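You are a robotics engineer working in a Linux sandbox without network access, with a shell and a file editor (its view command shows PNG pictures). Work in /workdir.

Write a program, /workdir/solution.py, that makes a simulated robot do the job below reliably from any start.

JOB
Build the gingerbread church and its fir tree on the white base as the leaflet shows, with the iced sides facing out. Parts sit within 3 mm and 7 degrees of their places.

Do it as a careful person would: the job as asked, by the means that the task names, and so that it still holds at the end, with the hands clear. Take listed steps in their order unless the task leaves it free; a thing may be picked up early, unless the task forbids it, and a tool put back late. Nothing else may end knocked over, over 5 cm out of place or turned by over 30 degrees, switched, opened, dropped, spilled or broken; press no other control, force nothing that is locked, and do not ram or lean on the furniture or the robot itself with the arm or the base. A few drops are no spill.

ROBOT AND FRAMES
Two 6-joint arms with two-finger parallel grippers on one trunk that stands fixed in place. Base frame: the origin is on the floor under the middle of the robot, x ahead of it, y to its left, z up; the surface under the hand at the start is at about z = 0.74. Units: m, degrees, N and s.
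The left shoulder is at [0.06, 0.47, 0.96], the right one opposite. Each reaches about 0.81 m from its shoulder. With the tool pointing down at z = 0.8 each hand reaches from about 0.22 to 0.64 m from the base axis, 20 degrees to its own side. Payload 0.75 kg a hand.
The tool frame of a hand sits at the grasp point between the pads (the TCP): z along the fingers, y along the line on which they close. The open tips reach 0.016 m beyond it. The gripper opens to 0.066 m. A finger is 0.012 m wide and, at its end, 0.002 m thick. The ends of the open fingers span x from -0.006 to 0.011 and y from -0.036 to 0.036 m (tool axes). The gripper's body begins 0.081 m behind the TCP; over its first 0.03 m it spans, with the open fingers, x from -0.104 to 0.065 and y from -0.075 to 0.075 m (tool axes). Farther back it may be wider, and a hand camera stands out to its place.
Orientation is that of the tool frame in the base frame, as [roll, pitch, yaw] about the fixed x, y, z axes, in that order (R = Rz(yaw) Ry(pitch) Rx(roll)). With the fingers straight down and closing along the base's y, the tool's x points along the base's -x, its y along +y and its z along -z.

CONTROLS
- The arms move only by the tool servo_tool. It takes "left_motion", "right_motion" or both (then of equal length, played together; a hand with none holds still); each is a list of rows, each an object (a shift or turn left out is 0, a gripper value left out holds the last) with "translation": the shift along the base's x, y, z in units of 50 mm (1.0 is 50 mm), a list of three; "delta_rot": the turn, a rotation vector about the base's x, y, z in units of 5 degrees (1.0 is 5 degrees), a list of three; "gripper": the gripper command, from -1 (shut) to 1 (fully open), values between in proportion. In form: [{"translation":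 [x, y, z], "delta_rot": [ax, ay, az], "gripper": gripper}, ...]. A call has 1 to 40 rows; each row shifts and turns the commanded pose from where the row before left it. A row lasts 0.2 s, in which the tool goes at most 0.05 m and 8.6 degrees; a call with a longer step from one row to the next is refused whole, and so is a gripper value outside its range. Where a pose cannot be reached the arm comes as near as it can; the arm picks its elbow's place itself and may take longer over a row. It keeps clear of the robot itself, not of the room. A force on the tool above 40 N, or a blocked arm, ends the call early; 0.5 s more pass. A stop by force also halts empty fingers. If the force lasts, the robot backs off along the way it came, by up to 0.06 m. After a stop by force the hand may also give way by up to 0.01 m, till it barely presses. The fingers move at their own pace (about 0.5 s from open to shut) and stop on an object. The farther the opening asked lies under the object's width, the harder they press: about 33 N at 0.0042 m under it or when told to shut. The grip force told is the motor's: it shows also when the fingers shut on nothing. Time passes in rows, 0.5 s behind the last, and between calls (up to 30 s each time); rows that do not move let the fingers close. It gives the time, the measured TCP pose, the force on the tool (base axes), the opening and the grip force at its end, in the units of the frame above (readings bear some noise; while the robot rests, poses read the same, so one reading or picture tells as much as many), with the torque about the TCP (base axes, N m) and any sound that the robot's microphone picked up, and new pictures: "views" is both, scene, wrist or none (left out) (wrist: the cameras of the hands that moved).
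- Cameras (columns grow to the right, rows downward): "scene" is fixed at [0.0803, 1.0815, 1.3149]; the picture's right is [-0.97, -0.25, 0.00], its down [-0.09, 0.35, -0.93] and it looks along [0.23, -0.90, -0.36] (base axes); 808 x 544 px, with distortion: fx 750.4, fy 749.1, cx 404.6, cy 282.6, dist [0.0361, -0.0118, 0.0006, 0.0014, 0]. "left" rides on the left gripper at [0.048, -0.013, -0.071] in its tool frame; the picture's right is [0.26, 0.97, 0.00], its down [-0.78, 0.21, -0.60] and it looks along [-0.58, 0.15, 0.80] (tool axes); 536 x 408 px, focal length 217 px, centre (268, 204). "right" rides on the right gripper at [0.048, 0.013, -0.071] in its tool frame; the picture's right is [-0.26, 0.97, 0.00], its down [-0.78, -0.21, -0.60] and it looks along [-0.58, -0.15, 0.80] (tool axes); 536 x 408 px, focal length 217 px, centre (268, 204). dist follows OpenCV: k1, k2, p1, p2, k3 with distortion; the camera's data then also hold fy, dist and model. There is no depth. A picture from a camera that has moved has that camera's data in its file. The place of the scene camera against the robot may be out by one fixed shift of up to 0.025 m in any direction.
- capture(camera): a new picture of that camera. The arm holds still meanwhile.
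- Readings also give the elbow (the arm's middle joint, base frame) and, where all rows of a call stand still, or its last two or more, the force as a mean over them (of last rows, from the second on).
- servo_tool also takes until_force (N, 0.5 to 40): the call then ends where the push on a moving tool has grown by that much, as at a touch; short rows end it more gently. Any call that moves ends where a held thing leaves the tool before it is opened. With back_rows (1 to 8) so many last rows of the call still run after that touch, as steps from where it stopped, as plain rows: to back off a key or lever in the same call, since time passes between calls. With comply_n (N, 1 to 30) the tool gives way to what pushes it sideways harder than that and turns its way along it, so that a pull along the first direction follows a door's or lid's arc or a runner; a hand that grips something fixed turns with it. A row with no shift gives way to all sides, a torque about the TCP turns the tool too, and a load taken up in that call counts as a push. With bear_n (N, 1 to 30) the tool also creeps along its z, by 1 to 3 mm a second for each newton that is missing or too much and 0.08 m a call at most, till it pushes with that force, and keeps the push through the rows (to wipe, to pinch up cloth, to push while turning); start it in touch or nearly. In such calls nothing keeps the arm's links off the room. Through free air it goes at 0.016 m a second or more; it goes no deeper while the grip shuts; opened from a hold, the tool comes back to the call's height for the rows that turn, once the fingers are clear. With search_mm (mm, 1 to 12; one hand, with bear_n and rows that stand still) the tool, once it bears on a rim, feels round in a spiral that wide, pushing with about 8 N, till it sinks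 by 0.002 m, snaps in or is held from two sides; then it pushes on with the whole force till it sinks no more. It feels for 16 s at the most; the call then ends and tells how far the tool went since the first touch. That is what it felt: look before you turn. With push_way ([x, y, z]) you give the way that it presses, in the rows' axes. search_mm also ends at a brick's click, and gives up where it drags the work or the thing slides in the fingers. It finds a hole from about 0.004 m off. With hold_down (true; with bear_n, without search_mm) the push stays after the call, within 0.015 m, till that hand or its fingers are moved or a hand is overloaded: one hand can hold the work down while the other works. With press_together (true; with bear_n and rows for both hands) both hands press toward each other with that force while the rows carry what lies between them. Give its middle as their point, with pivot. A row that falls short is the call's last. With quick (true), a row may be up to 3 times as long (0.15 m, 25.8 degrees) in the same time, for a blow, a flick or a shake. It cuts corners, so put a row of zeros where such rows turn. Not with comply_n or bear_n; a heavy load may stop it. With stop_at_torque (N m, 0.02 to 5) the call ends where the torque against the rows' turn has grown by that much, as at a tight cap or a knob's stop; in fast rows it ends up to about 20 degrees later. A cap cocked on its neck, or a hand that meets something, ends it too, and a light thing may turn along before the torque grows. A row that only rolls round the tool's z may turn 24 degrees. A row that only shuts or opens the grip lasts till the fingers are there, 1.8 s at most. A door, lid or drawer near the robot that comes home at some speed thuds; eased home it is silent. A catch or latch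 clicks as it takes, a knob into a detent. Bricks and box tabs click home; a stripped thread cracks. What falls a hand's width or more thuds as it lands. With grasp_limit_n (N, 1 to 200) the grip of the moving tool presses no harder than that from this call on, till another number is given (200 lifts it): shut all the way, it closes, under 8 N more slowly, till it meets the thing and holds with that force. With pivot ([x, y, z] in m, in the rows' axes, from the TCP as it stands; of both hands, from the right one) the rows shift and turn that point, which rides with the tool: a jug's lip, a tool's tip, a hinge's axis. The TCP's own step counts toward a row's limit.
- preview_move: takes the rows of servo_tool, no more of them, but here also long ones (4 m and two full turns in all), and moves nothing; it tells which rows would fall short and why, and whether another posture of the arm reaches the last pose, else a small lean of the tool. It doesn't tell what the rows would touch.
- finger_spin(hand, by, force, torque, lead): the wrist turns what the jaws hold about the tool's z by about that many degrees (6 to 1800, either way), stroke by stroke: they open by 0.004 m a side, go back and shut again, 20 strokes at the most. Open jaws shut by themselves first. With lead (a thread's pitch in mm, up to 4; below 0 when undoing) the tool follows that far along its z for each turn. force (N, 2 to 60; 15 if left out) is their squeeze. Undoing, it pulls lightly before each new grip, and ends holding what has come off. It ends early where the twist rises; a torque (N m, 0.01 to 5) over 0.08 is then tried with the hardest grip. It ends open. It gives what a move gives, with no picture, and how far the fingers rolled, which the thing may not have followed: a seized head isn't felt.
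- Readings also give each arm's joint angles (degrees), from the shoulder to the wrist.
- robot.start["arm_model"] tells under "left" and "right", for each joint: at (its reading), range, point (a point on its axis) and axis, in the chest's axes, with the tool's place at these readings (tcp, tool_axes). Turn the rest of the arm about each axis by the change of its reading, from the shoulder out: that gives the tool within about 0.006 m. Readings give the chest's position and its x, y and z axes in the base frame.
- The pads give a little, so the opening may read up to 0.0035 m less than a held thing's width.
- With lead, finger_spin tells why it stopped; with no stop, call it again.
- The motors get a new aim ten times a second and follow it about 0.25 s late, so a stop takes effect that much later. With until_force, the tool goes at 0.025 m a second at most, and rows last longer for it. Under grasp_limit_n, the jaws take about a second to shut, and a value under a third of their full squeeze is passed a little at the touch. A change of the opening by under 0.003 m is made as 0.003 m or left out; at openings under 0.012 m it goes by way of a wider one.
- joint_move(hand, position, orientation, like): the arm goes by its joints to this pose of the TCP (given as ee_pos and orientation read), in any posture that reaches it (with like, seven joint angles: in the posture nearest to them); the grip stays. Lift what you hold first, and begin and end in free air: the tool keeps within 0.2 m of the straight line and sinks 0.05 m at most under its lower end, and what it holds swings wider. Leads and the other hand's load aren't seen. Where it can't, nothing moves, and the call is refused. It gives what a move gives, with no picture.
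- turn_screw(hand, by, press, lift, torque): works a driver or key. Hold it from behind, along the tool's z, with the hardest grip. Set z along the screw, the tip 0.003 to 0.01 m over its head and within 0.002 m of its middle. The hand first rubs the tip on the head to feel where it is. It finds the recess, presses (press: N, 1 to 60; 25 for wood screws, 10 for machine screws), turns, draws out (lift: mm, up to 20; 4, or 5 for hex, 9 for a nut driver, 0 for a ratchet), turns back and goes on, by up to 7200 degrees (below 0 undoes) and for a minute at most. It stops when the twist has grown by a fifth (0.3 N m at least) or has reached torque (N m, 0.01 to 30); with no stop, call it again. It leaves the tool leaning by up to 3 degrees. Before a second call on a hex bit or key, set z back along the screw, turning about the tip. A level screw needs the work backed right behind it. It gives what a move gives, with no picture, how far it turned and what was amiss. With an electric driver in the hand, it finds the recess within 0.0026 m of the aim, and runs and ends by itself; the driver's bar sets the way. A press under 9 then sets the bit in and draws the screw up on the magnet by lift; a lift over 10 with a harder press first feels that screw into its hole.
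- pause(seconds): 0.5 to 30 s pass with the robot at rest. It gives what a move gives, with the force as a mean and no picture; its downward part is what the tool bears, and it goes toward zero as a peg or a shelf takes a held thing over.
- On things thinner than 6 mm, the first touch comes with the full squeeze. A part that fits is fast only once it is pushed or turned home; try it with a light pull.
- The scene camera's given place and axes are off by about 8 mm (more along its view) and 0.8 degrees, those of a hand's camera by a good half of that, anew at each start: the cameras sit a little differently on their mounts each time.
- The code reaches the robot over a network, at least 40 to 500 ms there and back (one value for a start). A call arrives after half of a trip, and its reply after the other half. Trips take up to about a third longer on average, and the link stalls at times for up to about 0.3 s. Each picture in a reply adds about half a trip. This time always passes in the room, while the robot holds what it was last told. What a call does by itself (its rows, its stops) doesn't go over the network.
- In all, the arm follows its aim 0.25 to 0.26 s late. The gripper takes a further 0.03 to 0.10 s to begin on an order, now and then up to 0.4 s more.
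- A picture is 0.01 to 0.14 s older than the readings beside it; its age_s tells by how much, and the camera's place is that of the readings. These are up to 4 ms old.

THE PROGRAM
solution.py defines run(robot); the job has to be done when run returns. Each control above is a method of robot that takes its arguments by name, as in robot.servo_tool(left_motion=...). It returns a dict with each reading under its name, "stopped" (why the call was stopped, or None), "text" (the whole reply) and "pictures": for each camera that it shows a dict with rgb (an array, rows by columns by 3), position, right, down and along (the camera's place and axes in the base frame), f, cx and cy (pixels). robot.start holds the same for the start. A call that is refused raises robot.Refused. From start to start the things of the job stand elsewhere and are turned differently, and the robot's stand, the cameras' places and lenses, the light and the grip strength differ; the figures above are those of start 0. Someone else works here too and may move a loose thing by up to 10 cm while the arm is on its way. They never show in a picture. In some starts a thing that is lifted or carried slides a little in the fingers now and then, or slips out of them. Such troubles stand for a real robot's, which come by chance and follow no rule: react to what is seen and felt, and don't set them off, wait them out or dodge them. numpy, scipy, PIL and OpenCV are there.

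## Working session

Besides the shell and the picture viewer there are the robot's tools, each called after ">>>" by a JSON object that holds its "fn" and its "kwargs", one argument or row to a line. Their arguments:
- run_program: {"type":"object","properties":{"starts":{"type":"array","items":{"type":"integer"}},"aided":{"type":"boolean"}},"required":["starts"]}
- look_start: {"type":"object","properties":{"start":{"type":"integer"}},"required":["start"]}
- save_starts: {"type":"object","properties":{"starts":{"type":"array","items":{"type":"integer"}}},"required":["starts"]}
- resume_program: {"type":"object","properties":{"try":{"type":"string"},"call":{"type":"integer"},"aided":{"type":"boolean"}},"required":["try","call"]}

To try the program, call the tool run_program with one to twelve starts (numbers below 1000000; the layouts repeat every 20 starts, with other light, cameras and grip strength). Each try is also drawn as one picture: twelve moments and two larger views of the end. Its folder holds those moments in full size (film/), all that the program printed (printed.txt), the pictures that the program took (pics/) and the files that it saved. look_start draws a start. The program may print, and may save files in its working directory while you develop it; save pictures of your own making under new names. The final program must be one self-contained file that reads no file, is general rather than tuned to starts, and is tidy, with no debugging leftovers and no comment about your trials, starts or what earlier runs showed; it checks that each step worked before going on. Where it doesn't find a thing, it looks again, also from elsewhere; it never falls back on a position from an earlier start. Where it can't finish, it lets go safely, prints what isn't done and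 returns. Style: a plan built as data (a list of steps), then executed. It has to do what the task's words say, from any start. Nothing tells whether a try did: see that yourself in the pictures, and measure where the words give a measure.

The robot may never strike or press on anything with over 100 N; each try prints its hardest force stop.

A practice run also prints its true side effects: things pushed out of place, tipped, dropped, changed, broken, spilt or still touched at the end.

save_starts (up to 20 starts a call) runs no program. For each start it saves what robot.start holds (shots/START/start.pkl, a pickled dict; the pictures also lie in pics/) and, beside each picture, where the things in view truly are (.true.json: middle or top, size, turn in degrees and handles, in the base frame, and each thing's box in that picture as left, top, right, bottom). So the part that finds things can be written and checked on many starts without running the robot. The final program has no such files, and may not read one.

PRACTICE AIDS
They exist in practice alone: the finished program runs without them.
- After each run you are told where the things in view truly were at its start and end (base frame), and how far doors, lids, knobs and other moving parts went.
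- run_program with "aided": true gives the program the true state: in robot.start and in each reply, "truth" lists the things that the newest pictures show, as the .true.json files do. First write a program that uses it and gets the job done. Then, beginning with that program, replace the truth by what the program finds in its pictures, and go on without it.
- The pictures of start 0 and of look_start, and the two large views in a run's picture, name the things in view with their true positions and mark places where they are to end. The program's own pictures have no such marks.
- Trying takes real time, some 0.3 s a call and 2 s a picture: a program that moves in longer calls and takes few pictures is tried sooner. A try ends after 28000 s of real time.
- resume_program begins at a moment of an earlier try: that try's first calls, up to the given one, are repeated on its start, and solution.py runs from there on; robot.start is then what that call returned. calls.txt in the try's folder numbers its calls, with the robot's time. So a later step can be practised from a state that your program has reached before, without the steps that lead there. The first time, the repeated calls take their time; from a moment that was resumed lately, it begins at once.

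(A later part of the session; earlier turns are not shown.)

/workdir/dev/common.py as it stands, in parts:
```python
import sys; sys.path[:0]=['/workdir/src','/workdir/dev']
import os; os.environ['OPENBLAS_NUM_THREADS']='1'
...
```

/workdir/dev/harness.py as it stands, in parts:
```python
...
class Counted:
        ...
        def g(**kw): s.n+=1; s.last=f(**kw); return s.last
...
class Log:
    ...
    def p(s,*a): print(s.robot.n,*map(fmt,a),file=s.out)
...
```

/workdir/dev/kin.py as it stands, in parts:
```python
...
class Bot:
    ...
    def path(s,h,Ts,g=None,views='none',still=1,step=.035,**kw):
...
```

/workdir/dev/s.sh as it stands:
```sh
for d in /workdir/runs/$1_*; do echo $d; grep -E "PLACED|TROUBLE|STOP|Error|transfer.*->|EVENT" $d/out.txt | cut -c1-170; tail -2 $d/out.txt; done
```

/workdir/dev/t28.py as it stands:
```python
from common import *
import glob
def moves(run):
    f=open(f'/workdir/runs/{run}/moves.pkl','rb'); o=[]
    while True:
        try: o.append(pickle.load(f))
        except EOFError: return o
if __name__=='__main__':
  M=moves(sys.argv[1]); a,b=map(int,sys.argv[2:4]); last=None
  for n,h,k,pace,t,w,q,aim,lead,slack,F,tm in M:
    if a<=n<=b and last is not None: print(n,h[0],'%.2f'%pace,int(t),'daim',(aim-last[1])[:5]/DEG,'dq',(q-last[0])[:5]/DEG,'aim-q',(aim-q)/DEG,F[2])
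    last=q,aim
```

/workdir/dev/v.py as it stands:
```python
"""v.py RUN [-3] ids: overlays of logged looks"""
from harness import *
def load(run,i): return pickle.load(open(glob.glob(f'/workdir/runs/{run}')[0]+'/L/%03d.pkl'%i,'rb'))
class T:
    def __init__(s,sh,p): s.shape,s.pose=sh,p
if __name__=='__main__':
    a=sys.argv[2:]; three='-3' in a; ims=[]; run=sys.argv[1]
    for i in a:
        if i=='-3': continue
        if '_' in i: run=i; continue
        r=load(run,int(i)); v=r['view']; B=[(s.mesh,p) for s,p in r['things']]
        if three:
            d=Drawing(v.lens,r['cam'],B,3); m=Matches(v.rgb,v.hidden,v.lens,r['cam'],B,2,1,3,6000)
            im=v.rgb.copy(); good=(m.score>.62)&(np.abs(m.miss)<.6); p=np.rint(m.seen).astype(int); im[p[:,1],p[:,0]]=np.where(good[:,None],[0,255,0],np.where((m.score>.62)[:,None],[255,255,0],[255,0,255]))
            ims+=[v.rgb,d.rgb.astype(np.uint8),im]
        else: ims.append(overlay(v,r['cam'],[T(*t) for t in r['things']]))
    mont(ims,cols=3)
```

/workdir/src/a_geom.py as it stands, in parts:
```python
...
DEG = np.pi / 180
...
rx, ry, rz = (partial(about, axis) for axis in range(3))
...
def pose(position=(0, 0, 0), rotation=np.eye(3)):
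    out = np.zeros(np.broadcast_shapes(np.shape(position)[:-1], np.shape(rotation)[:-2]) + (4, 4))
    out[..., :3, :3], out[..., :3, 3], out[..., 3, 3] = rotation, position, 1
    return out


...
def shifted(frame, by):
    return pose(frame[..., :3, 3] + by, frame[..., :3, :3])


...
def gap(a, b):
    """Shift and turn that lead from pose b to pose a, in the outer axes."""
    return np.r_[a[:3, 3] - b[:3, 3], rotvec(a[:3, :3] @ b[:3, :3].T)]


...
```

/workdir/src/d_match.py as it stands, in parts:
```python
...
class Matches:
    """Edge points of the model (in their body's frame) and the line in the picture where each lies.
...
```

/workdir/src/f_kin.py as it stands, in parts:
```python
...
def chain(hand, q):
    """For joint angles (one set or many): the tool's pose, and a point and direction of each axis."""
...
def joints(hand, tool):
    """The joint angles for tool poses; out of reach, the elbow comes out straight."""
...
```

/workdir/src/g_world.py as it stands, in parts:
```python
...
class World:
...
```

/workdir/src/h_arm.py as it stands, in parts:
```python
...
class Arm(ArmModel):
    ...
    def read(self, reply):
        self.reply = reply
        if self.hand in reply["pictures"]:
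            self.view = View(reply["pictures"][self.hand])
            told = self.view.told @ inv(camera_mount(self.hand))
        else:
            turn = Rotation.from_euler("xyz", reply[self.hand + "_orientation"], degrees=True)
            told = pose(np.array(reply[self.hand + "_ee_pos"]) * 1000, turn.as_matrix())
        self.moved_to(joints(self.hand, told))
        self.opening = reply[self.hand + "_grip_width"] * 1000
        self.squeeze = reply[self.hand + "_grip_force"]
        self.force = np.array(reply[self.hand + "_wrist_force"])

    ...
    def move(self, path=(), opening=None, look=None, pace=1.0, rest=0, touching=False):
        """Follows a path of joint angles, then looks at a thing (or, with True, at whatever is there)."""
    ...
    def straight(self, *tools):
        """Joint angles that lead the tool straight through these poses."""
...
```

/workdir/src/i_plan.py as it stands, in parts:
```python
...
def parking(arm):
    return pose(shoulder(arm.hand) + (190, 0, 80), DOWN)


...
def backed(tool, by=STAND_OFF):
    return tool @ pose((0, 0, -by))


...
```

>>> {"fn": "run_program", "kwargs": {
  "starts": [20,13],
  "aided": true
}}

```text
start 20: the program ran to its end; ended at 744 s after 312 calls; force stops 1, the hardest at 40 N; side effects: church spire low is still touched; picture: runs/015_start20/film.png
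truly, at the start (base frame, m): gingerbread gable wall middle [0.53, -0.27, 0.802], turned -90.0 degrees; gingerbread gable wall middle [0.53, -0.415, 0.802], turned -90.0 degrees; gingerbread long wall middle [0.44, -0.285, 0.785], turned -90.0 degrees; gingerbread long wall middle [0.44, -0.425, 0.785], turned -90.0 degrees; gingerbread narrow tower wall middle [0.53, 0.34, 0.813], turned -90.0 degrees; gingerbread narrow tower wall middle [0.53, 0.255, 0.813], turned -90.0 degrees; gingerbread wide tower wall middle [0.53, 0.165, 0.813], turned -90.0 degrees; gingerbread wide tower wall middle [0.425, 0.325, 0.813], turned -90.0 degrees; gingerbread spire foot middle [0.425, 0.17, 0.779], turned -90.0 degrees; gingerbread spire top middle [0.425, 0.245, 0.804], turned -90.0 degrees; gingerbread fir tree foot middle [0.315, 0.21, 0.777], turned -90.0 degrees; gingerbread fir tree top middle [0.315, 0.31, 0.787], turned -90.0 degrees; gingerbread roof middle [0.3, -0.15, 0.762], turned -90.0 degrees; gingerbread roof middle [0.3, 0.04, 0.762], turned -90.0 degrees; peppermint stick middle [0.295, -0.38, 0.763], turned -90.0 degrees; gingerbread tower lid middle [0.38, -0.345, 0.757], turned 160.0 degrees
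truly, at the end (base frame, m): gingerbread gable wall middle [0.489, -0.178, 0.791], turned -58.0 degrees; gingerbread gable wall middle [0.511, -0.016, 0.808], turned -176.0 degrees; gingerbread long wall middle [0.556, -0.074, 0.791], turned 94.0 degrees; gingerbread long wall middle [0.474, -0.079, 0.791], turned -86.0 degrees; gingerbread narrow tower wall middle [0.509, 0.008, 0.819], turned 4.0 degrees; gingerbread narrow tower wall middle [0.506, 0.054, 0.819], turned -176.0 degrees; gingerbread wide tower wall middle [0.482, 0.029, 0.819], turned -86.0 degrees; gingerbread wide tower wall middle [0.534, 0.032, 0.819], turned 94.0 degrees; gingerbread spire foot middle [0.32, 0.501, 1.066], turned 179.0 degrees; gingerbread spire top middle [0.439, 0.241, 0.804], turned -91.0 degrees; gingerbread fir tree foot middle [0.354, 0.206, 0.762], turned -92.0 degrees; gingerbread fir tree top middle [0.33, 0.308, 0.787], turned -91.0 degrees; gingerbread roof middle [0.313, -0.113, 0.763], turned -89.0 degrees; gingerbread roof middle [0.311, 0.038, 0.762], turned -91.0 degrees; peppermint stick middle [0.383, -0.101, 0.755], turned 77.0 degrees; gingerbread tower lid middle [0.385, -0.348, 0.757], turned 160.0 degrees

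start 13: the program ran to its end; ended at 778 s after 318 calls; force stops 0; side effects: church spire low is still touched; picture: runs/015_start13/film.png
truly, at the start (base frame, m): gingerbread gable wall middle [0.58, -0.32, 0.802], turned -90.0 degrees; gingerbread gable wall middle [0.58, -0.465, 0.802], turned -90.0 degrees; gingerbread long wall middle [0.49, -0.335, 0.785], turned -90.0 degrees; gingerbread long wall middle [0.49, -0.475, 0.785], turned -90.0 degrees; gingerbread narrow tower wall middle [0.58, 0.29, 0.813], turned -90.0 degrees; gingerbread narrow tower wall middle [0.58, 0.205, 0.813], turned -90.0 degrees; gingerbread wide tower wall middle [0.58, 0.115, 0.813], turned -90.0 degrees; gingerbread wide tower wall middle [0.475, 0.275, 0.813], turned -90.0 degrees; gingerbread spire foot middle [0.475, 0.12, 0.779], turned -90.0 degrees; gingerbread spire top middle [0.475, 0.195, 0.804], turned -90.0 degrees; gingerbread fir tree foot middle [0.365, 0.16, 0.777], turned -90.0 degrees; gingerbread fir tree top middle [0.365, 0.26, 0.787], turned -90.0 degrees; gingerbread roof middle [0.35, -0.2, 0.762], turned -90.0 degrees; gingerbread roof middle [0.35, -0.01, 0.762], turned -90.0 degrees; peppermint stick middle [0.345, -0.43, 0.763], turned -90.0 degrees; gingerbread tower lid middle [0.408, -0.449, 0.757], turned 142.0 degrees
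truly, at the end (base frame, m): gingerbread gable wall middle [0.51, -0.219, 0.808], turned 0.0 degrees; gingerbread gable wall middle [0.51, -0.097, 0.808], turned 180.0 degrees; gingerbread long wall middle [0.469, -0.158, 0.791], turned -90.0 degrees; gingerbread narrow tower wall middle [0.51, -0.027, 0.819], turned -180.0 degrees; gingerbread wide tower wall middle [0.484, -0.049, 0.819], turned -90.0 degrees; gingerbread wide tower wall middle [0.536, -0.05, 0.819], turned 91.0 degrees; gingerbread spire foot middle [0.247, 0.472, 1.016], turned -180.0 degrees; gingerbread spire top middle [0.475, 0.195, 0.804], turned -90.0 degrees; gingerbread fir tree foot middle [0.465, 0.012, 0.783], turned 180.0 degrees; gingerbread fir tree top middle [0.365, 0.26, 0.787], turned -90.0 degrees; gingerbread roof middle [0.475, -0.156, 0.85], turned -90.0 degrees; gingerbread roof middle [0.545, -0.155, 0.85], turned -90.0 degrees; peppermint stick middle [0.51, -0.158, 0.867], turned 90.0 degrees; gingerbread tower lid middle [0.51, -0.049, 0.883], turned -90.0 degrees
```

```bash
cd /workdir; bash dev/s.sh 015
```

```text
/workdir/runs/015_start13
27 PLACED gable wall [0.39 0.73 -0.16 | 0.60 0.32 0.08] 0.74 0.68
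46 PLACED gable wall [-1.76 0.54 0.47 | 0.09 0.66 -0.11] 1.30 0.68
66 PLACED long wall [-1.97 12.29 6.53 | 10.66 -0.77 -0.09] 7.70 10.69
66 TROUBLE the long wall sits 8 mm and 11 degrees off
86 PLACED long wall [-0.66 0.87 0.26 | 0.61 0.90 -0.42] 0.51 1.16
86 transfer 7.6 narrow tower wall left [ 10.   0. 116.] t0 -> right [-10.   0. 116.] t80 at [172. -83. 925.]
122 PLACED narrow tower wall [0.03 0.74 0.40 | 0.13 0.39 0.57] 0.88 0.70
122 transfer 4.8 narrow tower wall left [-8.  0. 88.] t50 -> right [  0.   0. 108.] t30 at [220.  70. 884.]
154 PLACED narrow tower wall [4.20 -0.06 1.21 | -0.03 -1.02 0.19] 3.24 1.03
154 transfer 8.2 wide tower wall left [14.  0. 88.] t40 -> right [  7.   0. 118.] t40 at [187. -56. 892.]
196 PLACED wide tower wall [-1.23 0.57 -3.32 | 0.50 1.24 -0.27] 3.38 1.37
217 PLACED wide tower wall [-0.89 -0.23 -0.51 | 0.15 0.19 0.71] 0.90 0.75
235 PLACED roof [-2.93 -0.36 -0.43 | 0.47 -0.28 -0.07] 3.08 0.56
252 PLACED roof [-1.66 0.20 -0.15 | -0.08 -0.04 0.04] 1.69 0.10
270 PLACED peppermint stick [3.24 0.09 2.77 | 13.83 2.18 0.09] 4.26 2.18
270 TROUBLE the peppermint stick sits 4 mm and 2 degrees off
287 PLACED tower lid [-0.88 -0.70 1.08 | -0.71 0.34 0.33] 1.47 0.85
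308 PLACED fir tree foot [1.47 -0.47 0.44 | -0.03 -0.46 0.13] 1.39 0.48
308 transfer 6.4 spire foot left [10.  0. 44.] t10 -> right [ 0.  0. 23.] t60 at [220.  70. 968.]
316 TROUBLE the spire foot is not where it was
316 #115 r t770/1419 spire foot 330 0.01 3044 0.88 | 0.91 0.01 0.01 [-0.00 0.00 0.02 | -0.00 0.00 0.00]
316 TROUBLE the spire foot is not where it was
/workdir/runs/015_start20
25 PLACED gable wall [-1.34 0.19 0.60 | 0.36 1.46 0.06] 0.59 1.51
46 PLACED gable wall [-1.02 0.45 0.92 | 0.37 0.30 -0.15] 1.16 0.50
72 PLACED long wall [0.18 0.57 -0.66 | 0.48 -0.15 0.09] 0.74 0.51
101 PLACED long wall [-1.78 1.02 1.11 | 0.82 0.26 0.20] 1.96 0.88
122 PLACED narrow tower wall [-1.17 0.40 -1.17 | 0.23 0.51 0.01] 1.32 0.56
151 PLACED narrow tower wall [0.50 -0.77 -1.34 | -0.29 -0.25 -0.86] 1.40 0.94
182 PLACED wide tower wall [-2.66 -0.62 -1.60 | -0.42 0.31 -0.47] 2.81 0.70
207 PLACED wide tower wall [-0.17 -0.24 -0.71 | -0.06 0.09 -0.15] 0.73 0.19
221 TROUBLE the roof was not between the fingers
244 PLACED roof [4.27 -7.09 -0.30 | -8.52 -0.43 0.23] 6.40 8.53
244 TROUBLE the roof is not where it was
264 PLACED peppermint stick [-1.14 2.76 -0.08 | 0.09 -0.21 -0.34] 2.99 0.40
264 TROUBLE the peppermint stick is not where it was
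268 STOP stopped in row 9 (right hand): the force on the tool passed its limit at 40 N (the readings are from after the stop); the commanded pose is now the measured one 
268 TROUBLE the right arm was stopped
282 TROUBLE the fir tree foot was not between the fingers
282 transfer 5.2 spire foot left [10.  0. 44.] t20 -> right [ 0.  0. 23.] t50 at [220.   0. 963.]
310 TROUBLE the spire foot was not between the fingers
309 shut 4.50 3.60 0.00
310 TROUBLE the spire foot was not between the fingers
```

```bash
cd /workdir; awk '$1>=207 && $1<=246' runs/015_start20/out.txt | cut -c1-160; echo;  awk '$1>=308 || ($1>=46 && $1<=66) || ($1>=217 && $1<=270)' runs/015_start13/out.txt | cut -c1-160
```

```text
207 #65 l t488/954 wide tower wall 820 0.67 4463 0.99 | 0.75 0.67 0.67 [-0.00 -0.03 0.01 | -0.02 -0.00 -0.00]
207 PLACED wide tower wall [-0.17 -0.24 -0.71 | -0.06 0.09 -0.15] 0.73 0.19
207 STEP 8 roof
207 transfer 1.6 roof right [ 0.  0. 18.] t40
209 #66 r t499/970 roof 3049 0.50 28589 0.96 | 0.64 0.41 0.50 [-0.35 0.00 -0.03 | 0.23 0.03 -0.10]
210 #67 r t501/974 roof 3094 0.46 28410 0.96 | 0.60 0.46 0.47 [-0.05 0.09 -0.04 | 0.00 0.01 -0.05]
210 grasp [-19.09 -23.58 36.47 | 2.00 -1.22 1.29]
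214 shut 3.00 16.80 0.10
216 shut 3.50 16.80 0.10
218 shut 4.00 15.80 0.00
220 shut 4.50 15.80 0.10
221 TROUBLE the roof was not between the fingers
221 STEP 9 roof
221 transfer 0.4 roof right [ 0.  0. 18.] t10
222 #68 r t523/1004 roof 2733 0.84 23477 0.99 | 0.76
223 #69 r t526/1010 roof 3817 0.63 26681 0.97 | 0.63 0.63 0.63 [-0.11 0.02 -0.26 | 0.10 -0.00 0.00]
223 grasp [-7.16 1.23 11.53 | 5.49 -0.02 1.54]
227 shut 3.00 18.90 13.30
228 #70 r t535/1026 roof 3774 0.36 31023 0.94 | 0.62 0.36 0.37 [-0.62 0.06 1.19 | 0.03 1.49 -0.08]
229 #71 r t538/1035 roof 2767 0.29 30639 0.95 | 0.54 0.51 0.26 0.29 [-0.07 0.13 0.10 | 0.24 -0.82 -0.16]
232 #72 l t547/1057 roof 1641 0.53 8716 0.94 | 0.77 0.09 0.53 [3.56 -1.26 1.91 | -1.73 -8.50 0.50]
232 above [-0.82 8.62 10.86 | 9.98 3.24 -1.49]
233 hover 8 [ 11.3 -12.6  -0.6] [-6.  -7.8  0.1]
234 hover 8 [  6.7 -11.    1.6] [-6.3 -8.7 -0.8]
235 hover 8 [ 5.8 -7.3  0.2] [-6.8 -8.2 -0.7]
236 hover 8 [ 3.9 -6.6 -0.2] [-5.9 -8.6 -0.1]
237 peck 0 [ 0. -0.] [3.96 -5.14 3.74 | -0.06 0.18 0.14] 1.50 [-8.1 -9.   1.8] 13.30
238 peck 0 [ 0. -0.] [4.02 -5.03 3.04 | -0.08 0.27 0.10] 0.00 [-6.  -5.4  3. ] 12.90
239 peck 0 [ 0. -0.] [4.19 -4.84 1.32 | 0.00 0.32 -0.03] -1.50 [-4.5 -3.6  2.7] 13.80
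240 peck 0 [ 0. -0.] [3.32 -4.51 0.97 | 0.08 0.55 0.08] -3.00 [-4.1 -1.6  6.5] 13.80
241 #73 l t561/1083 roof 1799 0.66 8943 0.95 | 0.80 0.27 0.66 [-0.17 -0.16 1.37 | -0.75 6.33 -0.68]
241 seen [4.37 -7.17 -0.38 | -8.52 -0.40 0.24]
244 #74 r t566/1094 roof 3495 0.00 24425 0.59 | 0.70 0.00 0.00 [-0.01 -0.10 -0.17 | 0.01 0.04 0.24]
244 PLACED roof [4.27 -7.09 -0.30 | -8.52 -0.43 0.23] 6.40 8.53
244 TROUBLE the roof is not where it was
244 STEP 10 peppermint stick
244 transfer 0.9 peppermint stick right [0. 0. 3.] t20
246 #75 r t576/1103 peppermint stick 298 0.66 2080 0.97 | 0.70 0.66 0.65 [1.51 -0.41 -1.24 | -0.02 -0.62 0.36]

46 #19 r t120/218 gable wall 518 0.82 4694 1.00 | 0.87
46 PLACED gable wall [-1.76 0.54 0.47 | 0.09 0.66 -0.11] 1.30 0.68
46 STEP 2 long wall
46 transfer 0.6 long wall right [ 0.  0. 52.] t10
48 #20 r t132/234 long wall 774 0.52 4870 0.99 | 0.74 0.52 0.57 [2.44 8.34 2.65 | 7.24 -3.35 -0.06]
49 #21 r t135/238 long wall 1564 0.55 11178 0.96 | 0.66 0.55 0.58 [0.31 -0.03 0.27 | 0.05 -0.56 -0.07]
49 grasp [-0.44 1.07 2.20 | 0.47 0.31 0.31]
51 shut 3.00 6.80 22.90
52 #22 r t140/250 long wall 904 0.52 7977 0.96 | 0.65 0.47 0.52 [0.14 0.00 0.94 | 0.04 1.21 0.16]
53 #23 r t151/271 long wall 835 0.54 8071 0.96 | 0.84 0.46 0.54 [-0.88 0.11 -0.03 | -0.83 -0.47 -0.30]
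56 #24 l t162/293 long wall 180 0.44 8150 1.00 | 0.90 0.44 0.47 [0.30 -0.10 -1.05 | 0.07 0.42 -0.72]
58 #25 r t167/305 long wall 896 0.48 8327 0.98 | 0.61 0.48 0.49 [0.96 0.06 -0.24 | -0.02 -1.10 -0.21]
58 above [1.28 1.29 18.90 | -0.63 0.13 -0.31]
59 hover 15.00 [-0.4  0.9 -0.5] [-12.4  -7.4   0. ]
60 peck 0 [ 0. -0.] [0.50 0.91 10.11 | 0.01 -0.15 0.36] 8.50 [-10.2  -5.4   1. ] 23.20
61 peck 0 [ 0. -0.] [-1.13 0.09 6.32 | 0.29 -0.25 0.17] 6.61 [-3.3 -0.9  2.2] 22.60
62 peck 0 [ 0. -0.] [-1.08 0.13 0.31 | 0.29 -0.23 0.09] -0.68 [1.5 0.4 2.9] 22.30
63 #26 l t173/320 long wall 147 0.82 5683 1.00 | 0.89
63 seen [-0.67 0.53 0.86 | 0.68 -0.45 0.04]
66 #27 r t178/329 long wall 629 0.77 4563 0.99 | 0.69 0.62 0.77 [-1.00 8.48 2.61 | 7.12 0.39 -0.02]
66 PLACED long wall [-1.97 12.29 6.53 | 10.66 -0.77 -0.09] 7.70 10.69
66 TROUBLE the long wall sits 8 mm and 11 degrees off
66 STEP 3 long wall
66 transfer 0.2 long wall right [ 0.  0. 52.] t0
217 #76 l t514/993 wide tower wall 859 0.64 4788 0.99 | 0.74 0.64 0.64 [0.31 0.00 -0.04 | -0.01 -0.08 -0.02]
217 PLACED wide tower wall [-0.89 -0.23 -0.51 | 0.15 0.19 0.71] 0.90 0.75
217 STEP 8 roof
217 transfer 1.9 roof right [ 0.  0. 18.] t50
219 #77 r t525/1009 roof 2844 0.52 19450 0.94 | 0.64 0.52 0.57 [-0.52 -0.01 0.04 | -0.31 -0.05 -0.24]
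220 #78 r t528/1014 roof 3742 0.32 34696 0.94 | 0.58 0.16 0.32 [-0.35 0.40 -0.18 | -0.53 -0.01 -0.26]
220 grasp [-1.10 -0.94 0.74 | 0.13 -0.74 0.24]
222 shut 3.00 19.20 10.90
223 #79 r t533/1026 roof 4019 0.36 34408 0.95 | 0.71 0.31 0.36 [-0.28 -0.19 0.64 | -0.35 -0.07 -0.13]
224 #80 r t540/1039 roof 3854 0.38 34329 0.93 | 0.60 0.38 0.40 [-0.08 0.35 0.24 | 0.38 0.03 0.20]
227 #81 l t550/1056 roof 452 0.82 3275 0.93 | 0.79 0.66 0.82 [-2.54 -0.84 1.14 | 1.92 0.31 2.45]
227 above [0.25 1.28 13.90 | -0.85 0.31 -2.98]
228 hover 8 [-0.5  0.3 -0.4] [13.  10.2 -3.5]
229 peck 0 [ 0. -0.] [-0.46 0.33 4.44 | 0.41 0.43 0.19] 1.50 [11.7  7.9 -2.5] 10.70
230 peck 0 [ 0. -0.] [-1.06 -0.60 1.28 | 0.34 0.25 0.22] 0.00 [11.8  7.5 -2.9] 11.10
231 peck 0 [ 0. -0.] [-0.82 -0.45 0.36 | 0.44 0.28 0.20] -2.22 [12.9  7.3 -2.8] 11.10
232 #82 l t556/1069 roof 349 0.56 2183 0.97 | 0.83 0.56 0.55 [2.22 -0.14 0.71 | -3.21 3.91 -1.59]
232 seen [-0.28 -0.05 0.06 | 0.40 -0.02 0.11]
235 #83 r t561/1078 roof 3046 0.41 19317 0.97 | 0.71 0.41 0.41 [-0.06 -0.07 0.01 | -0.03 -0.03 -0.06]
235 PLACED roof [-2.93 -0.36 -0.43 | 0.47 -0.28 -0.07] 3.08 0.56
235 STEP 9 roof
235 transfer 0.4 roof right [ 0.  0. 18.] t10
237 #84 r t572/1089 roof 3853 0.78 23187 0.99 | 0.76 0.78 0.85 [-0.31 0.26 -0.38 | 0.05 -0.22 -0.12]
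238 #85 r t574/1093 roof 4489 0.57 33569 0.98 | 0.68 0.57 0.61 [-0.31 0.31 -0.47 | 0.24 -0.17 -0.10]
238 grasp [0.53 0.19 3.48 | 0.01 -0.38 -0.05]
240 shut 3.00 18.80 7.90
241 #86 r t580/1100 roof 4359 0.51 33167 0.95 | 0.69 0.51 0.50 [-0.38 0.13 0.71 | 0.31 0.37 0.01]
242 #87 r t583/1107 roof 3405 0.40 32585 0.96 | 0.61 0.29 0.40 [-0.43 -0.01 0.62 | 0.31 0.33 0.14]
245 #88 l t594/1122 roof 1933 0.59 9407 0.99 | 0.73 0.59 0.65 [-0.81 -0.70 -0.12 | -0.25 0.43 -0.37]
245 above [0.30 0.72 11.38 | -0.64 -0.02 0.14]
246 hover 8 [-0.4  0.4  0.3] [1.  0.4 3.3]
247 peck 0 [ 0. -0.] [-0.31 1.02 1.64 | 0.16 -0.06 0.10] 1.50 [-5.1 -6.2  2.3] 7.70
248 peck 0 [ 0. -0.] [-0.31 1.15 -1.09 | 0.15 0.02 0.07] -1.86 [-5.2 -3.7  2.1] 8.10
249 #89 l t599/1132 roof 2013 0.62 9422 1.00 | 0.74 0.62 0.61 [-0.59 -0.38 0.64 | -0.18 0.05 -0.31]
249 seen [0.10 1.36 -1.97 | 0.11 0.15 0.22]
252 #90 r t604/1143 roof 2961 0.61 25511 0.98 | 0.67 0.61 0.61 [-0.05 0.01 0.10 | 0.09 0.04 0.00]
252 PLACED roof [-1.66 0.20 -0.15 | -0.08 -0.04 0.04] 1.69 0.10
252 STEP 10 peppermint stick
252 transfer 1.6 peppermint stick right [0. 0. 3.] t10
254 #91 r t616/1156 peppermint stick 471 0.52 4191 0.91 | 0.64 0.52 0.54 [-0.96 -0.26 -2.26 | 1.92 0.33 -0.05]
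255 #92 r t618/1160 peppermint stick 652 0.38 6795 0.89 | 0.47 0.43 0.38 0.38 [-0.91 -0.13 -0.46 | 4.51 -0.68 -0.06]
255 grasp [-0.75 0.25 1.90 | 0.45 0.53 0.31]
259 shut 1.70 9.30 4.60
260 #93 r t625/1172 peppermint stick 548 0.49 6180 0.89 | 0.55 0.48 0.49 0.50 [0.22 -0.06 0.58 | 1.03 -0.50 0.08]
261 #94 r t633/1185 peppermint stick 665 0.16 6720 0.89 | 0.58 0.16 0.15 [0.05 -0.01 0.06 | 0.01 0.00 -0.00]
264 #95 l t643/1201 peppermint stick 529 0.26 2617 0.95 | 0.79 0.08 0.26 [0.46 -0.21 -1.28 | -2.66 1.27 -0.49]
264 above [0.40 -0.96 5.36 | -2.74 -0.74 -0.47]
270 #96 r t651/1215 peppermint stick 690 0.36 4362 0.91 | 0.66 0.28 0.36 [2.78 0.34 -1.01 | 9.93 0.91 0.08]
270 PLACED peppermint stick [3.24 0.09 2.77 | 13.83 2.18 0.09] 4.26 2.18
270 TROUBLE the peppermint stick sits 4 mm and 2 degrees off
270 STEP 11 tower lid
270 transfer 2.4 tower lid right [ 0.  0. 12.] t30
308 #110 l t742/1375 fir tree foot 252 0.50 1762 0.84 | 0.70 0.50 0.50 [0.84 0.04 1.78 | -0.67 2.66 0.04]
308 PLACED fir tree foot [1.47 -0.47 0.44 | -0.03 -0.46 0.13] 1.39 0.48
308 STEP 13 spire foot
308 transfer 6.4 spire foot left [10.  0. 44.] t10 -> right [ 0.  0. 23.] t60 at [220.  70. 968.]
310 #111 l t751/1386 spire foot 291 0.57 1699 0.97 | 0.73 0.34 0.57 [-1.88 -0.43 -3.14 | -0.34 1.13 0.59]
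311 #112 l t754/1389 spire foot 603 0.38 3283 0.97 | 0.72 0.34 0.38 [0.46 -0.00 2.25 | -0.29 0.81 0.04]
311 grasp [-1.87 1.71 -0.84 | -0.84 -0.28 0.42]
313 shut 3.00 7.20 9.70
314 #113 l t759/1398 spire foot 188 0.48 1416 0.96 | 0.80 0.48 0.52 [0.36 0.16 2.72 | -0.70 -1.87 -0.19]
315 #114 l t764/1410 spire foot 193 0.48 1407 0.94 | 0.49 0.82 0.48 0.49 [-0.62 0.18 0.11 | 0.31 1.04 -0.15]
316 #115 r t770/1419 spire foot 330 0.01 3044 0.88 | 0.91 0.01 0.01 [-0.00 0.00 0.02 | -0.00 0.00 0.00]
316 TROUBLE the spire foot is not where it was
```

View /workdir/runs/015_start13/film.png

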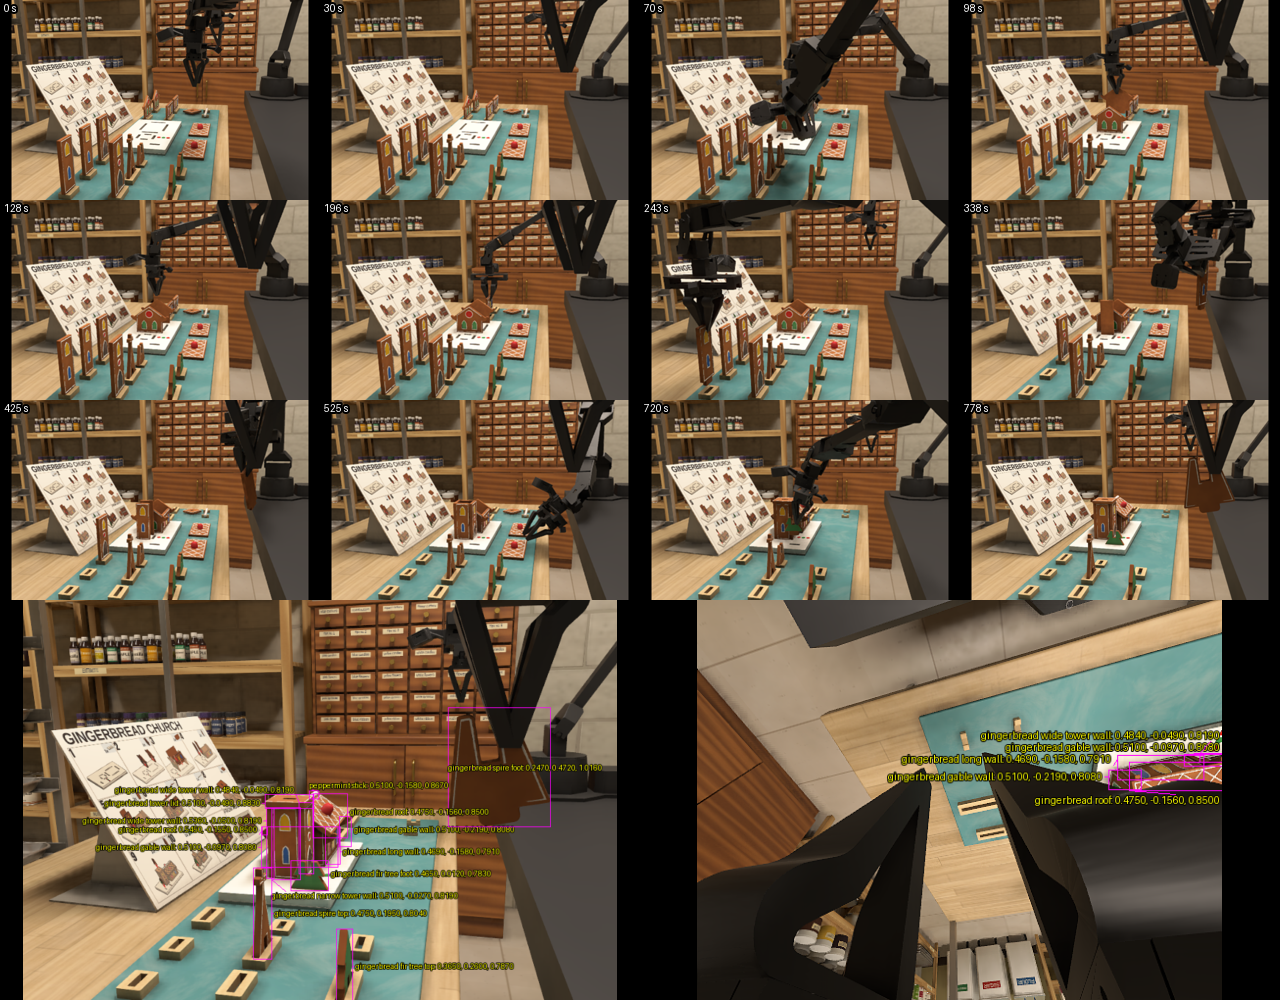

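```bash
cd /workdir; ls runs/015_start20; sed -n 207,214p runs/015_start20/calls.txt; cd dev; python3 t28.py 015_start20 204 232; cat > t30.py <<'EOF'
from t28 import *
from i_plan import *
M=moves('015_start20'); Q={}
for n,h,k,pace,t,w,q,aim,lead,slack,F,tm in M:
    Q[h]=q
    if 207<=n<=213:
        print(n,h,F,'want',chain(h,w)[0][:3,3])
        for hh in Q: T,p,_=chain(hh,Q[hh]); print('   ',hh,T[:3,3],'wrist',p[3],'elbow',p[2],'x',T[:3,0],Q[hh]/DEG)
EOF
python3 t30.py; python3 v.py 015_start20 66 67 015_start13 114 115 93 94 95 96 27
```

```text
L
calls.txt
film
film.png
moves.pkl
out.txt
pics
printed.txt
solution.py
state00.pkl
state01.pkl
state02.pkl
state03.pkl
state04.pkl
state05.pkl
state06.pkl
state07.pkl
state08.pkl
state09.pkl
state10.pkl
state11.pkl
state12.pkl
state13.pkl
207 487.5 s servo_tool
208 492.8 s servo_tool
209 498.8 s servo_tool
210 500.9 s servo_tool
211 503.5 s servo_tool
212 505.1 s servo_tool
213 506.8 s servo_tool
214 508.3 s servo_tool
204 r 1.00 1 daim [126.87  -7.22  35.25 -71.08  -5.62] dq [121.4  -11.24  42.88 -62.96 -14.62] aim-q [ 1.7   4.02 -2.16 -4.74 -0.52  2.58] 1.5
205 l 1.00 1 daim [-127.18    4.9   -34.28   71.12    4.93] dq [-121.38   10.9   -42.23   62.86   14.07] aim-q [-4.11 -1.97  5.79  3.53 -9.67 -0.55] -1.1
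206 l 1.00 0 daim [0. 0. 0. 0. 0.] dq [-0.04 -0.04  0.   -0.11  0.02] aim-q [-4.06 -1.93  5.79  3.64 -9.68 -0.46] -2.6
207 l 0.40 0 daim [ 1.12 -4.86  1.44  0.06  3.43] dq [ 0.97 -3.96  0.79  0.01  3.36] aim-q [-3.92 -2.83  6.44  3.69 -9.62 -0.42] -3.1
208 l 1.00 0 daim [ 46.88 -70.75  62.    13.72  24.58] dq [ 52.44 -68.68  60.19  12.63  19.  ] aim-q [-9.48 -4.89  8.25  4.78 -4.04 -6.37] 3.2
209 r 1.00 0 daim [ 85.58  80.01 -44.88 -62.5  -33.06] dq [ 73.91  67.85 -27.8  -61.03 -40.27] aim-q [ 2.2   7.26 -8.84  3.31  3.17 -4.47] 3.1
210 r 0.40 0 daim [-2.12  8.55 -9.7   3.17  0.7 ] dq [-0.02  0.13 -0.12  0.11 -0.08] aim-q [  0.1   15.67 -18.41   6.37   3.95  -8.92] 2.8
211 r 0.10 0 daim [-1.22  6.45 -7.68  3.08  1.08] dq [0.15 0.07 0.02 0.16 0.09] aim-q [ -1.27  22.06 -26.11   9.28   4.94 -12.73] 1.9
212 r 0.10 0 daim [-1.37  6.69 -8.05  3.05  0.98] dq [-0.   -0.04  0.16 -0.5   0.15] aim-q [ -2.64  28.79 -34.32  12.84   5.78 -17.4 ] 2.1
213 r 0.10 0 daim [-1.24  6.09 -7.4   3.1   0.79] dq [ 0.01 -0.04  0.31 -0.18 -0.25] aim-q [ -3.88  34.92 -42.04  16.12   6.81 -21.77] 2.4
214 r 1.00 0 daim [0. 0. 0. 0. 0.] dq [-0.02  0.    0.01 -0.09 -0.19] aim-q [ -3.87  34.92 -42.05  16.2    7.   -21.55] 1.6
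215 r 1.00 0 daim [0. 0. 0. 0. 0.] dq [-0.05  0.01 -0.04  0.32 -0.02] aim-q [ -3.82  34.91 -42.02  15.88   7.03 -21.34] 0.6
216 r 1.00 0 daim [0. 0. 0. 0. 0.] dq [ 0.01 -0.   -0.09 -0.37  0.14] aim-q [ -3.83  34.91 -41.93  16.25   6.89 -21.85] 1.6
217 r 1.00 0 daim [0. 0. 0. 0. 0.] dq [ 0.03  0.01 -0.04  0.46  0.17] aim-q [ -3.86  34.9  -41.89  15.79   6.72 -21.23] 1.8
218 r 1.00 0 daim [0. 0. 0. 0. 0.] dq [-0.    0.04 -0.13 -0.06  0.09] aim-q [ -3.85  34.86 -41.76  15.85   6.64 -21.43] 2.4
219 r 1.00 0 daim [0. 0. 0. 0. 0.] dq [-0.06 -0.03  0.04 -0.05 -0.36] aim-q [ -3.79  34.89 -41.8   15.9    7.   -21.43] 1.9
220 r 1.00 0 daim [0. 0. 0. 0. 0.] dq [-0.02 -0.    0.01 -0.13  0.05] aim-q [ -3.78  34.89 -41.81  16.03   6.95 -21.44] 1.5
221 r 1.00 0 daim [0. 0. 0. 0. 0.] dq [-0.   -0.02  0.07  0.07 -0.09] aim-q [ -3.78  34.92 -41.88  15.96   7.04 -21.49] 1.4
222 r 1.00 0 daim [-28.37 -11.58   7.16  64.97  18.53] dq [-34.67 -12.07  -0.77  85.59  18.92] aim-q [  2.53  35.41 -33.95  -4.67   6.65  -0.44] 3.1
223 r 0.40 0 daim [  4.25   6.27   5.67 -12.48  -6.02] dq [  5.31   3.69  10.96 -14.04 -10.23] aim-q [  1.46  37.99 -39.24  -3.11  10.86  -0.66] 4.1
224 r 0.10 0 daim [ 0.51  2.75 -3.72 -3.29  2.92] dq [ 0.69  2.33 -1.08 -4.01  1.08] aim-q [  1.28  38.42 -41.88  -2.39  12.7   -1.02] 1.6
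225 r 0.10 0 daim [ 0.02  1.06 -2.33 -0.4   2.07] dq [ 0.18  0.61 -1.08 -0.78  0.99] aim-q [  1.12  38.86 -43.13  -2.01  13.78  -1.43] 2.1
226 r 0.10 0 daim [-0.36  0.49 -1.21  0.16  1.07] dq [-0.13  0.28 -0.75  0.12  0.63] aim-q [  0.89  39.06 -43.59  -1.97  14.22  -1.44] 2.1
227 r 1.00 0 daim [0. 0. 0. 0. 0.] dq [-0.06  0.1  -0.14  0.07  0.12] aim-q [  0.95  38.96 -43.45  -2.04  14.1   -1.44] 2.9
228 r 0.20 0 daim [-0.04 -5.4   0.23 -0.34  3.29] dq [-0.27 -2.74 -3.95 -0.43  6.48] aim-q [  1.17  36.31 -39.26  -1.96  10.92  -1.96] -7.1
229 r 1.00 0 daim [  6.45  -2.55  -8.31 -34.56  -4.69] dq [  7.75  -2.17 -10.1  -39.22  -3.55] aim-q [ -0.13  35.93 -37.46   2.7    9.78  -5.56] 1.2
230 l 1.00 0 daim [-99.07 -16.82   7.51 -18.88   3.38] dq [-96.62  15.53 -27.84 -14.12  13.47] aim-q [-2.57  3.58 -2.11 -2.06 -0.31  4.96] 0.0
231 r 0.35 0 daim [96.14 18.71 -7.7  22.77 -5.63] dq [ 93.56 -14.42  28.81  17.92 -17.18] aim-q [  0.01  36.72 -38.62   2.8   11.24  -6.17] 1.9
232 l 1.00 1 daim [-96.14 -18.71   7.7  -22.77   5.63] dq [-93.57  14.48 -28.8  -17.96  17.14] aim-q [-2.56  3.53 -2.12 -2.01 -0.28  4.85] 0.7
207 left [ 7.  -7.8 -3.1] want [426.95  13.43 922.61]
    left [428.14  12.67 918.04] wrist [ 420.44   83.38 1104.65] elbow [ 219.11  299.33 1157.87] x [ 0.04  0.93 -0.35] [-47.01  38.39  61.83 -13.79  63.48  49.49]
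    right [335.25 -34.61 851.77] wrist [179.94 -66.56 973.17] elbow [ 119.24 -270.71 1184.44] x [ 0.62 -0.08  0.78] [ 73.44  31.5  103.27 -76.54  46.02 -48.68]
208 left [5.5 0.3 3.2] want [ 250.26  469.54 1038.84]
    left [ 279.9  486.9 1041.6] wrist [ 259.45  488.98 1240.24] elbow [ -39.06  460.57 1249.31] x [-0.99  0.05 -0.1 ] [  5.44 -30.29 122.02  -1.16  82.47   8.45]
    right [335.25 -34.61 851.77] wrist [179.94 -66.56 973.17] elbow [ 119.24 -270.71 1184.44] x [ 0.62 -0.08  0.78] [ 73.44  31.5  103.27 -76.54  46.02 -48.68]
209 right [-1.5 -7.5  3.1] want [267.38  38.52 809.04]
    left [ 279.9  486.9 1041.6] wrist [ 259.45  488.98 1240.24] elbow [ -39.06  460.57 1249.31] x [-0.99  0.05 -0.1 ] [  5.44 -30.29 122.02  -1.16  82.47   8.45]
    right [273.29  21.76 816.07] wrist [143.98 -23.7  961.31] elbow [ 102.62 -243.52 1161.23] x [-0.71 -0.18 -0.68] [ 79.34  37.56  94.23 -62.19  42.21 110.05]
210 right [-1.  -6.8  2.8] want [291.82  45.34 779.3 ]
    left [ 279.9  486.9 1041.6] wrist [ 259.45  488.98 1240.24] elbow [ -39.06  460.57 1249.31] x [-0.99  0.05 -0.1 ] [  5.44 -30.29 122.02  -1.16  82.47   8.45]
    right [273.24  22.19 815.24] wrist [144.22 -23.31 960.72] elbow [ 102.78 -243.08 1160.69] x [-0.71 -0.18 -0.68] [ 79.32  37.7   94.1  -62.08  42.12 109.85]
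211 right [-1.8 -8.7  1.9] want [292.51  45.57 778.61]
    left [ 279.9  486.9 1041.6] wrist [ 259.45  488.98 1240.24] elbow [ -39.06  460.57 1249.31] x [-0.99  0.05 -0.1 ] [  5.44 -30.29 122.02  -1.16  82.47   8.45]
    right [271.8  22.  814.3] wrist [143.   -23.17 960.08] elbow [ 102.22 -242.72 1160.41] x [-0.71 -0.18 -0.68] [ 79.48  37.77  94.13 -61.92  42.21 109.81]
212 right [-0.7 -2.1  2.1] want [292.51  45.57 778.61]
    left [ 279.9  486.9 1041.6] wrist [ 259.45  488.98 1240.24] elbow [ -39.06  460.57 1249.31] x [-0.99  0.05 -0.1 ] [  5.44 -30.29 122.02  -1.16  82.47   8.45]
    right [272.6  21.3 814.7] wrist [142.93 -23.71 959.75] elbow [ 102.21 -242.85 1160.55] x [-0.71 -0.17 -0.69] [ 79.47  37.73  94.28 -62.42  42.36 110.45]
213 right [-1.5 -4.5  2.4] want [292.51  45.57 778.61]
    left [ 279.9  486.9 1041.6] wrist [ 259.45  488.98 1240.24] elbow [ -39.06  460.57 1249.31] x [-0.99  0.05 -0.1 ] [  5.44 -30.29 122.02  -1.16  82.47   8.45]
    right [272.   20.5 813.6] wrist [142.67 -24.78 958.87] elbow [ 102.15 -242.99 1160.72] x [-0.71 -0.18 -0.68] [ 79.48  37.69  94.6  -62.6   42.11 110.76]
```

View /tmp/m.png

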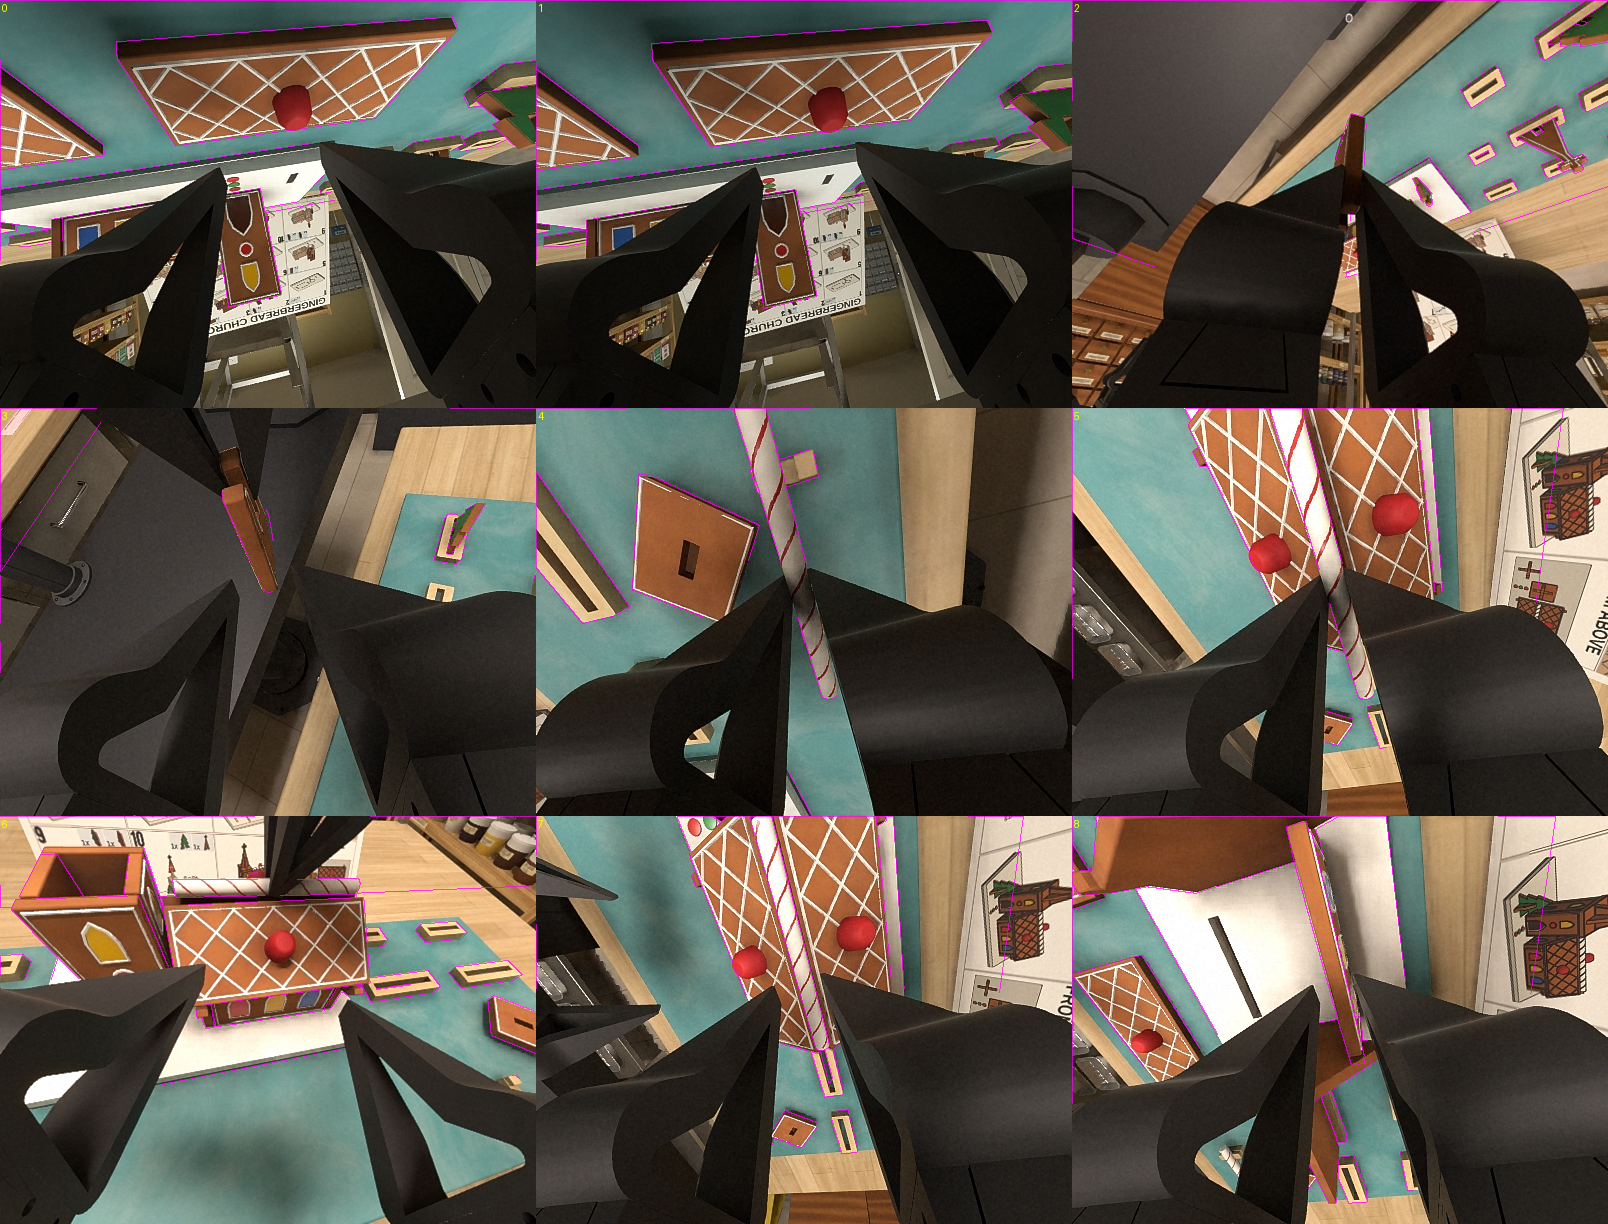

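```bash
cd /workdir; cp solution.py dev/stub.py; cat > solution.py <<'EOF'
import sys; sys.path.insert(0,'/workdir/dev')
from harness import *
def run(robot):
    w=World(); A=[Arm(robot,w,h) for h in SIDE]; A[0].other,A[1].other=A[::-1]; out=open('out.txt','w')
    A[0].move([joints('left',parking(A[0]))]); a=A[1]; res=[]
    def probe(name,T,d,n=30):
        qs=np.linspace(a.q,joints('right',T),9); P=list(chain('right',qs)[0])+[shifted(T,np.array(d)*(k+1)) for k in range(n)]
        rows=[dict(translation=(g[:3]/50).tolist(),delta_rot=(g[3:]/DEG/5).tolist()) for g in (gap(y,x) for x,y in zip(P,P[1:]))]
        r=robot.preview_move(right_motion=rows); print(name,r['text'][:420].replace('\n',' / '),file=out); res.append((name,P,{k:v for k,v in r.items() if k!='pictures'}))
    T=chain('right',np.array([79.34,37.56,94.23,-62.19,42.21,110.05])*DEG)[0]
    for d in (T[:3,2],(0,0,-1),(-1,0,0),(0,1,0),(1,0,0)): probe('fail %s'%(d,),shifted(T,-50*np.array(d)),5*np.array(d))
    for y,z,yaw in product((0,-200),(790,900,1000),(0,90,180)): probe('y%d z%d yaw%d'%(y,z,yaw),pose((300,y,z),rz(yaw*DEG)@DOWN),(-8,0,0))
    for x,y in product((150,200,250),(0,-200)): probe('down x%d y%d'%(x,y),pose((x,y,900),DOWN),(0,0,-6))
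    pickle.dump(res,open('res.pkl','wb'))
    a.move([joints('right',shifted(backed(T),(0,0,100))),joints('right',backed(T))]); print(a.reply['text'],file=out)
    a.move(a.straight(backed(T,-20)),pace=.4); print(a.reply['text'],a.reply['stopped'],list(a.reply),file=out)
EOF
cd dev; cat > t31.py <<'EOF'
from v import *
r=load(sys.argv[1],int(sys.argv[2])); v=r['view']; B=[(s.mesh,p) for s,p in r['things']]; k=[i for i,(s,p) in enumerate(r['things']) if s.name==sys.argv[3]]
for sc,re in ((.125,4),(.25,4),(.5,5),(.5,4),(1,3)):
    m=Matches(v.rgb,v.hidden,v.lens,r['cam'],B,re,sc); o=np.isin(m.body,k); print(sc,o.sum(),np.percentile(m.score[o],[10,30,50,70,90]) if o.any() else '',np.percentile(np.abs(m.miss[o]),[10,50,90]) if o.any() else '')
EOF
python3 t31.py 015_start13 115 "spire foot"
```

```text
0.125 0  
0.25 15 [0.4  0.56 0.64 0.87 0.9 ] [ 1.09  1.91 10.89]
0.5 76 [0.04 0.35 0.53 0.63 0.73] [1.3  3.74 9.63]
0.5 76 [0.   0.24 0.39 0.61 0.73] [0.87 1.91 8.19]
1 310 [0.   0.23 0.38 0.47 0.66] [0.34 1.23 2.59]
```

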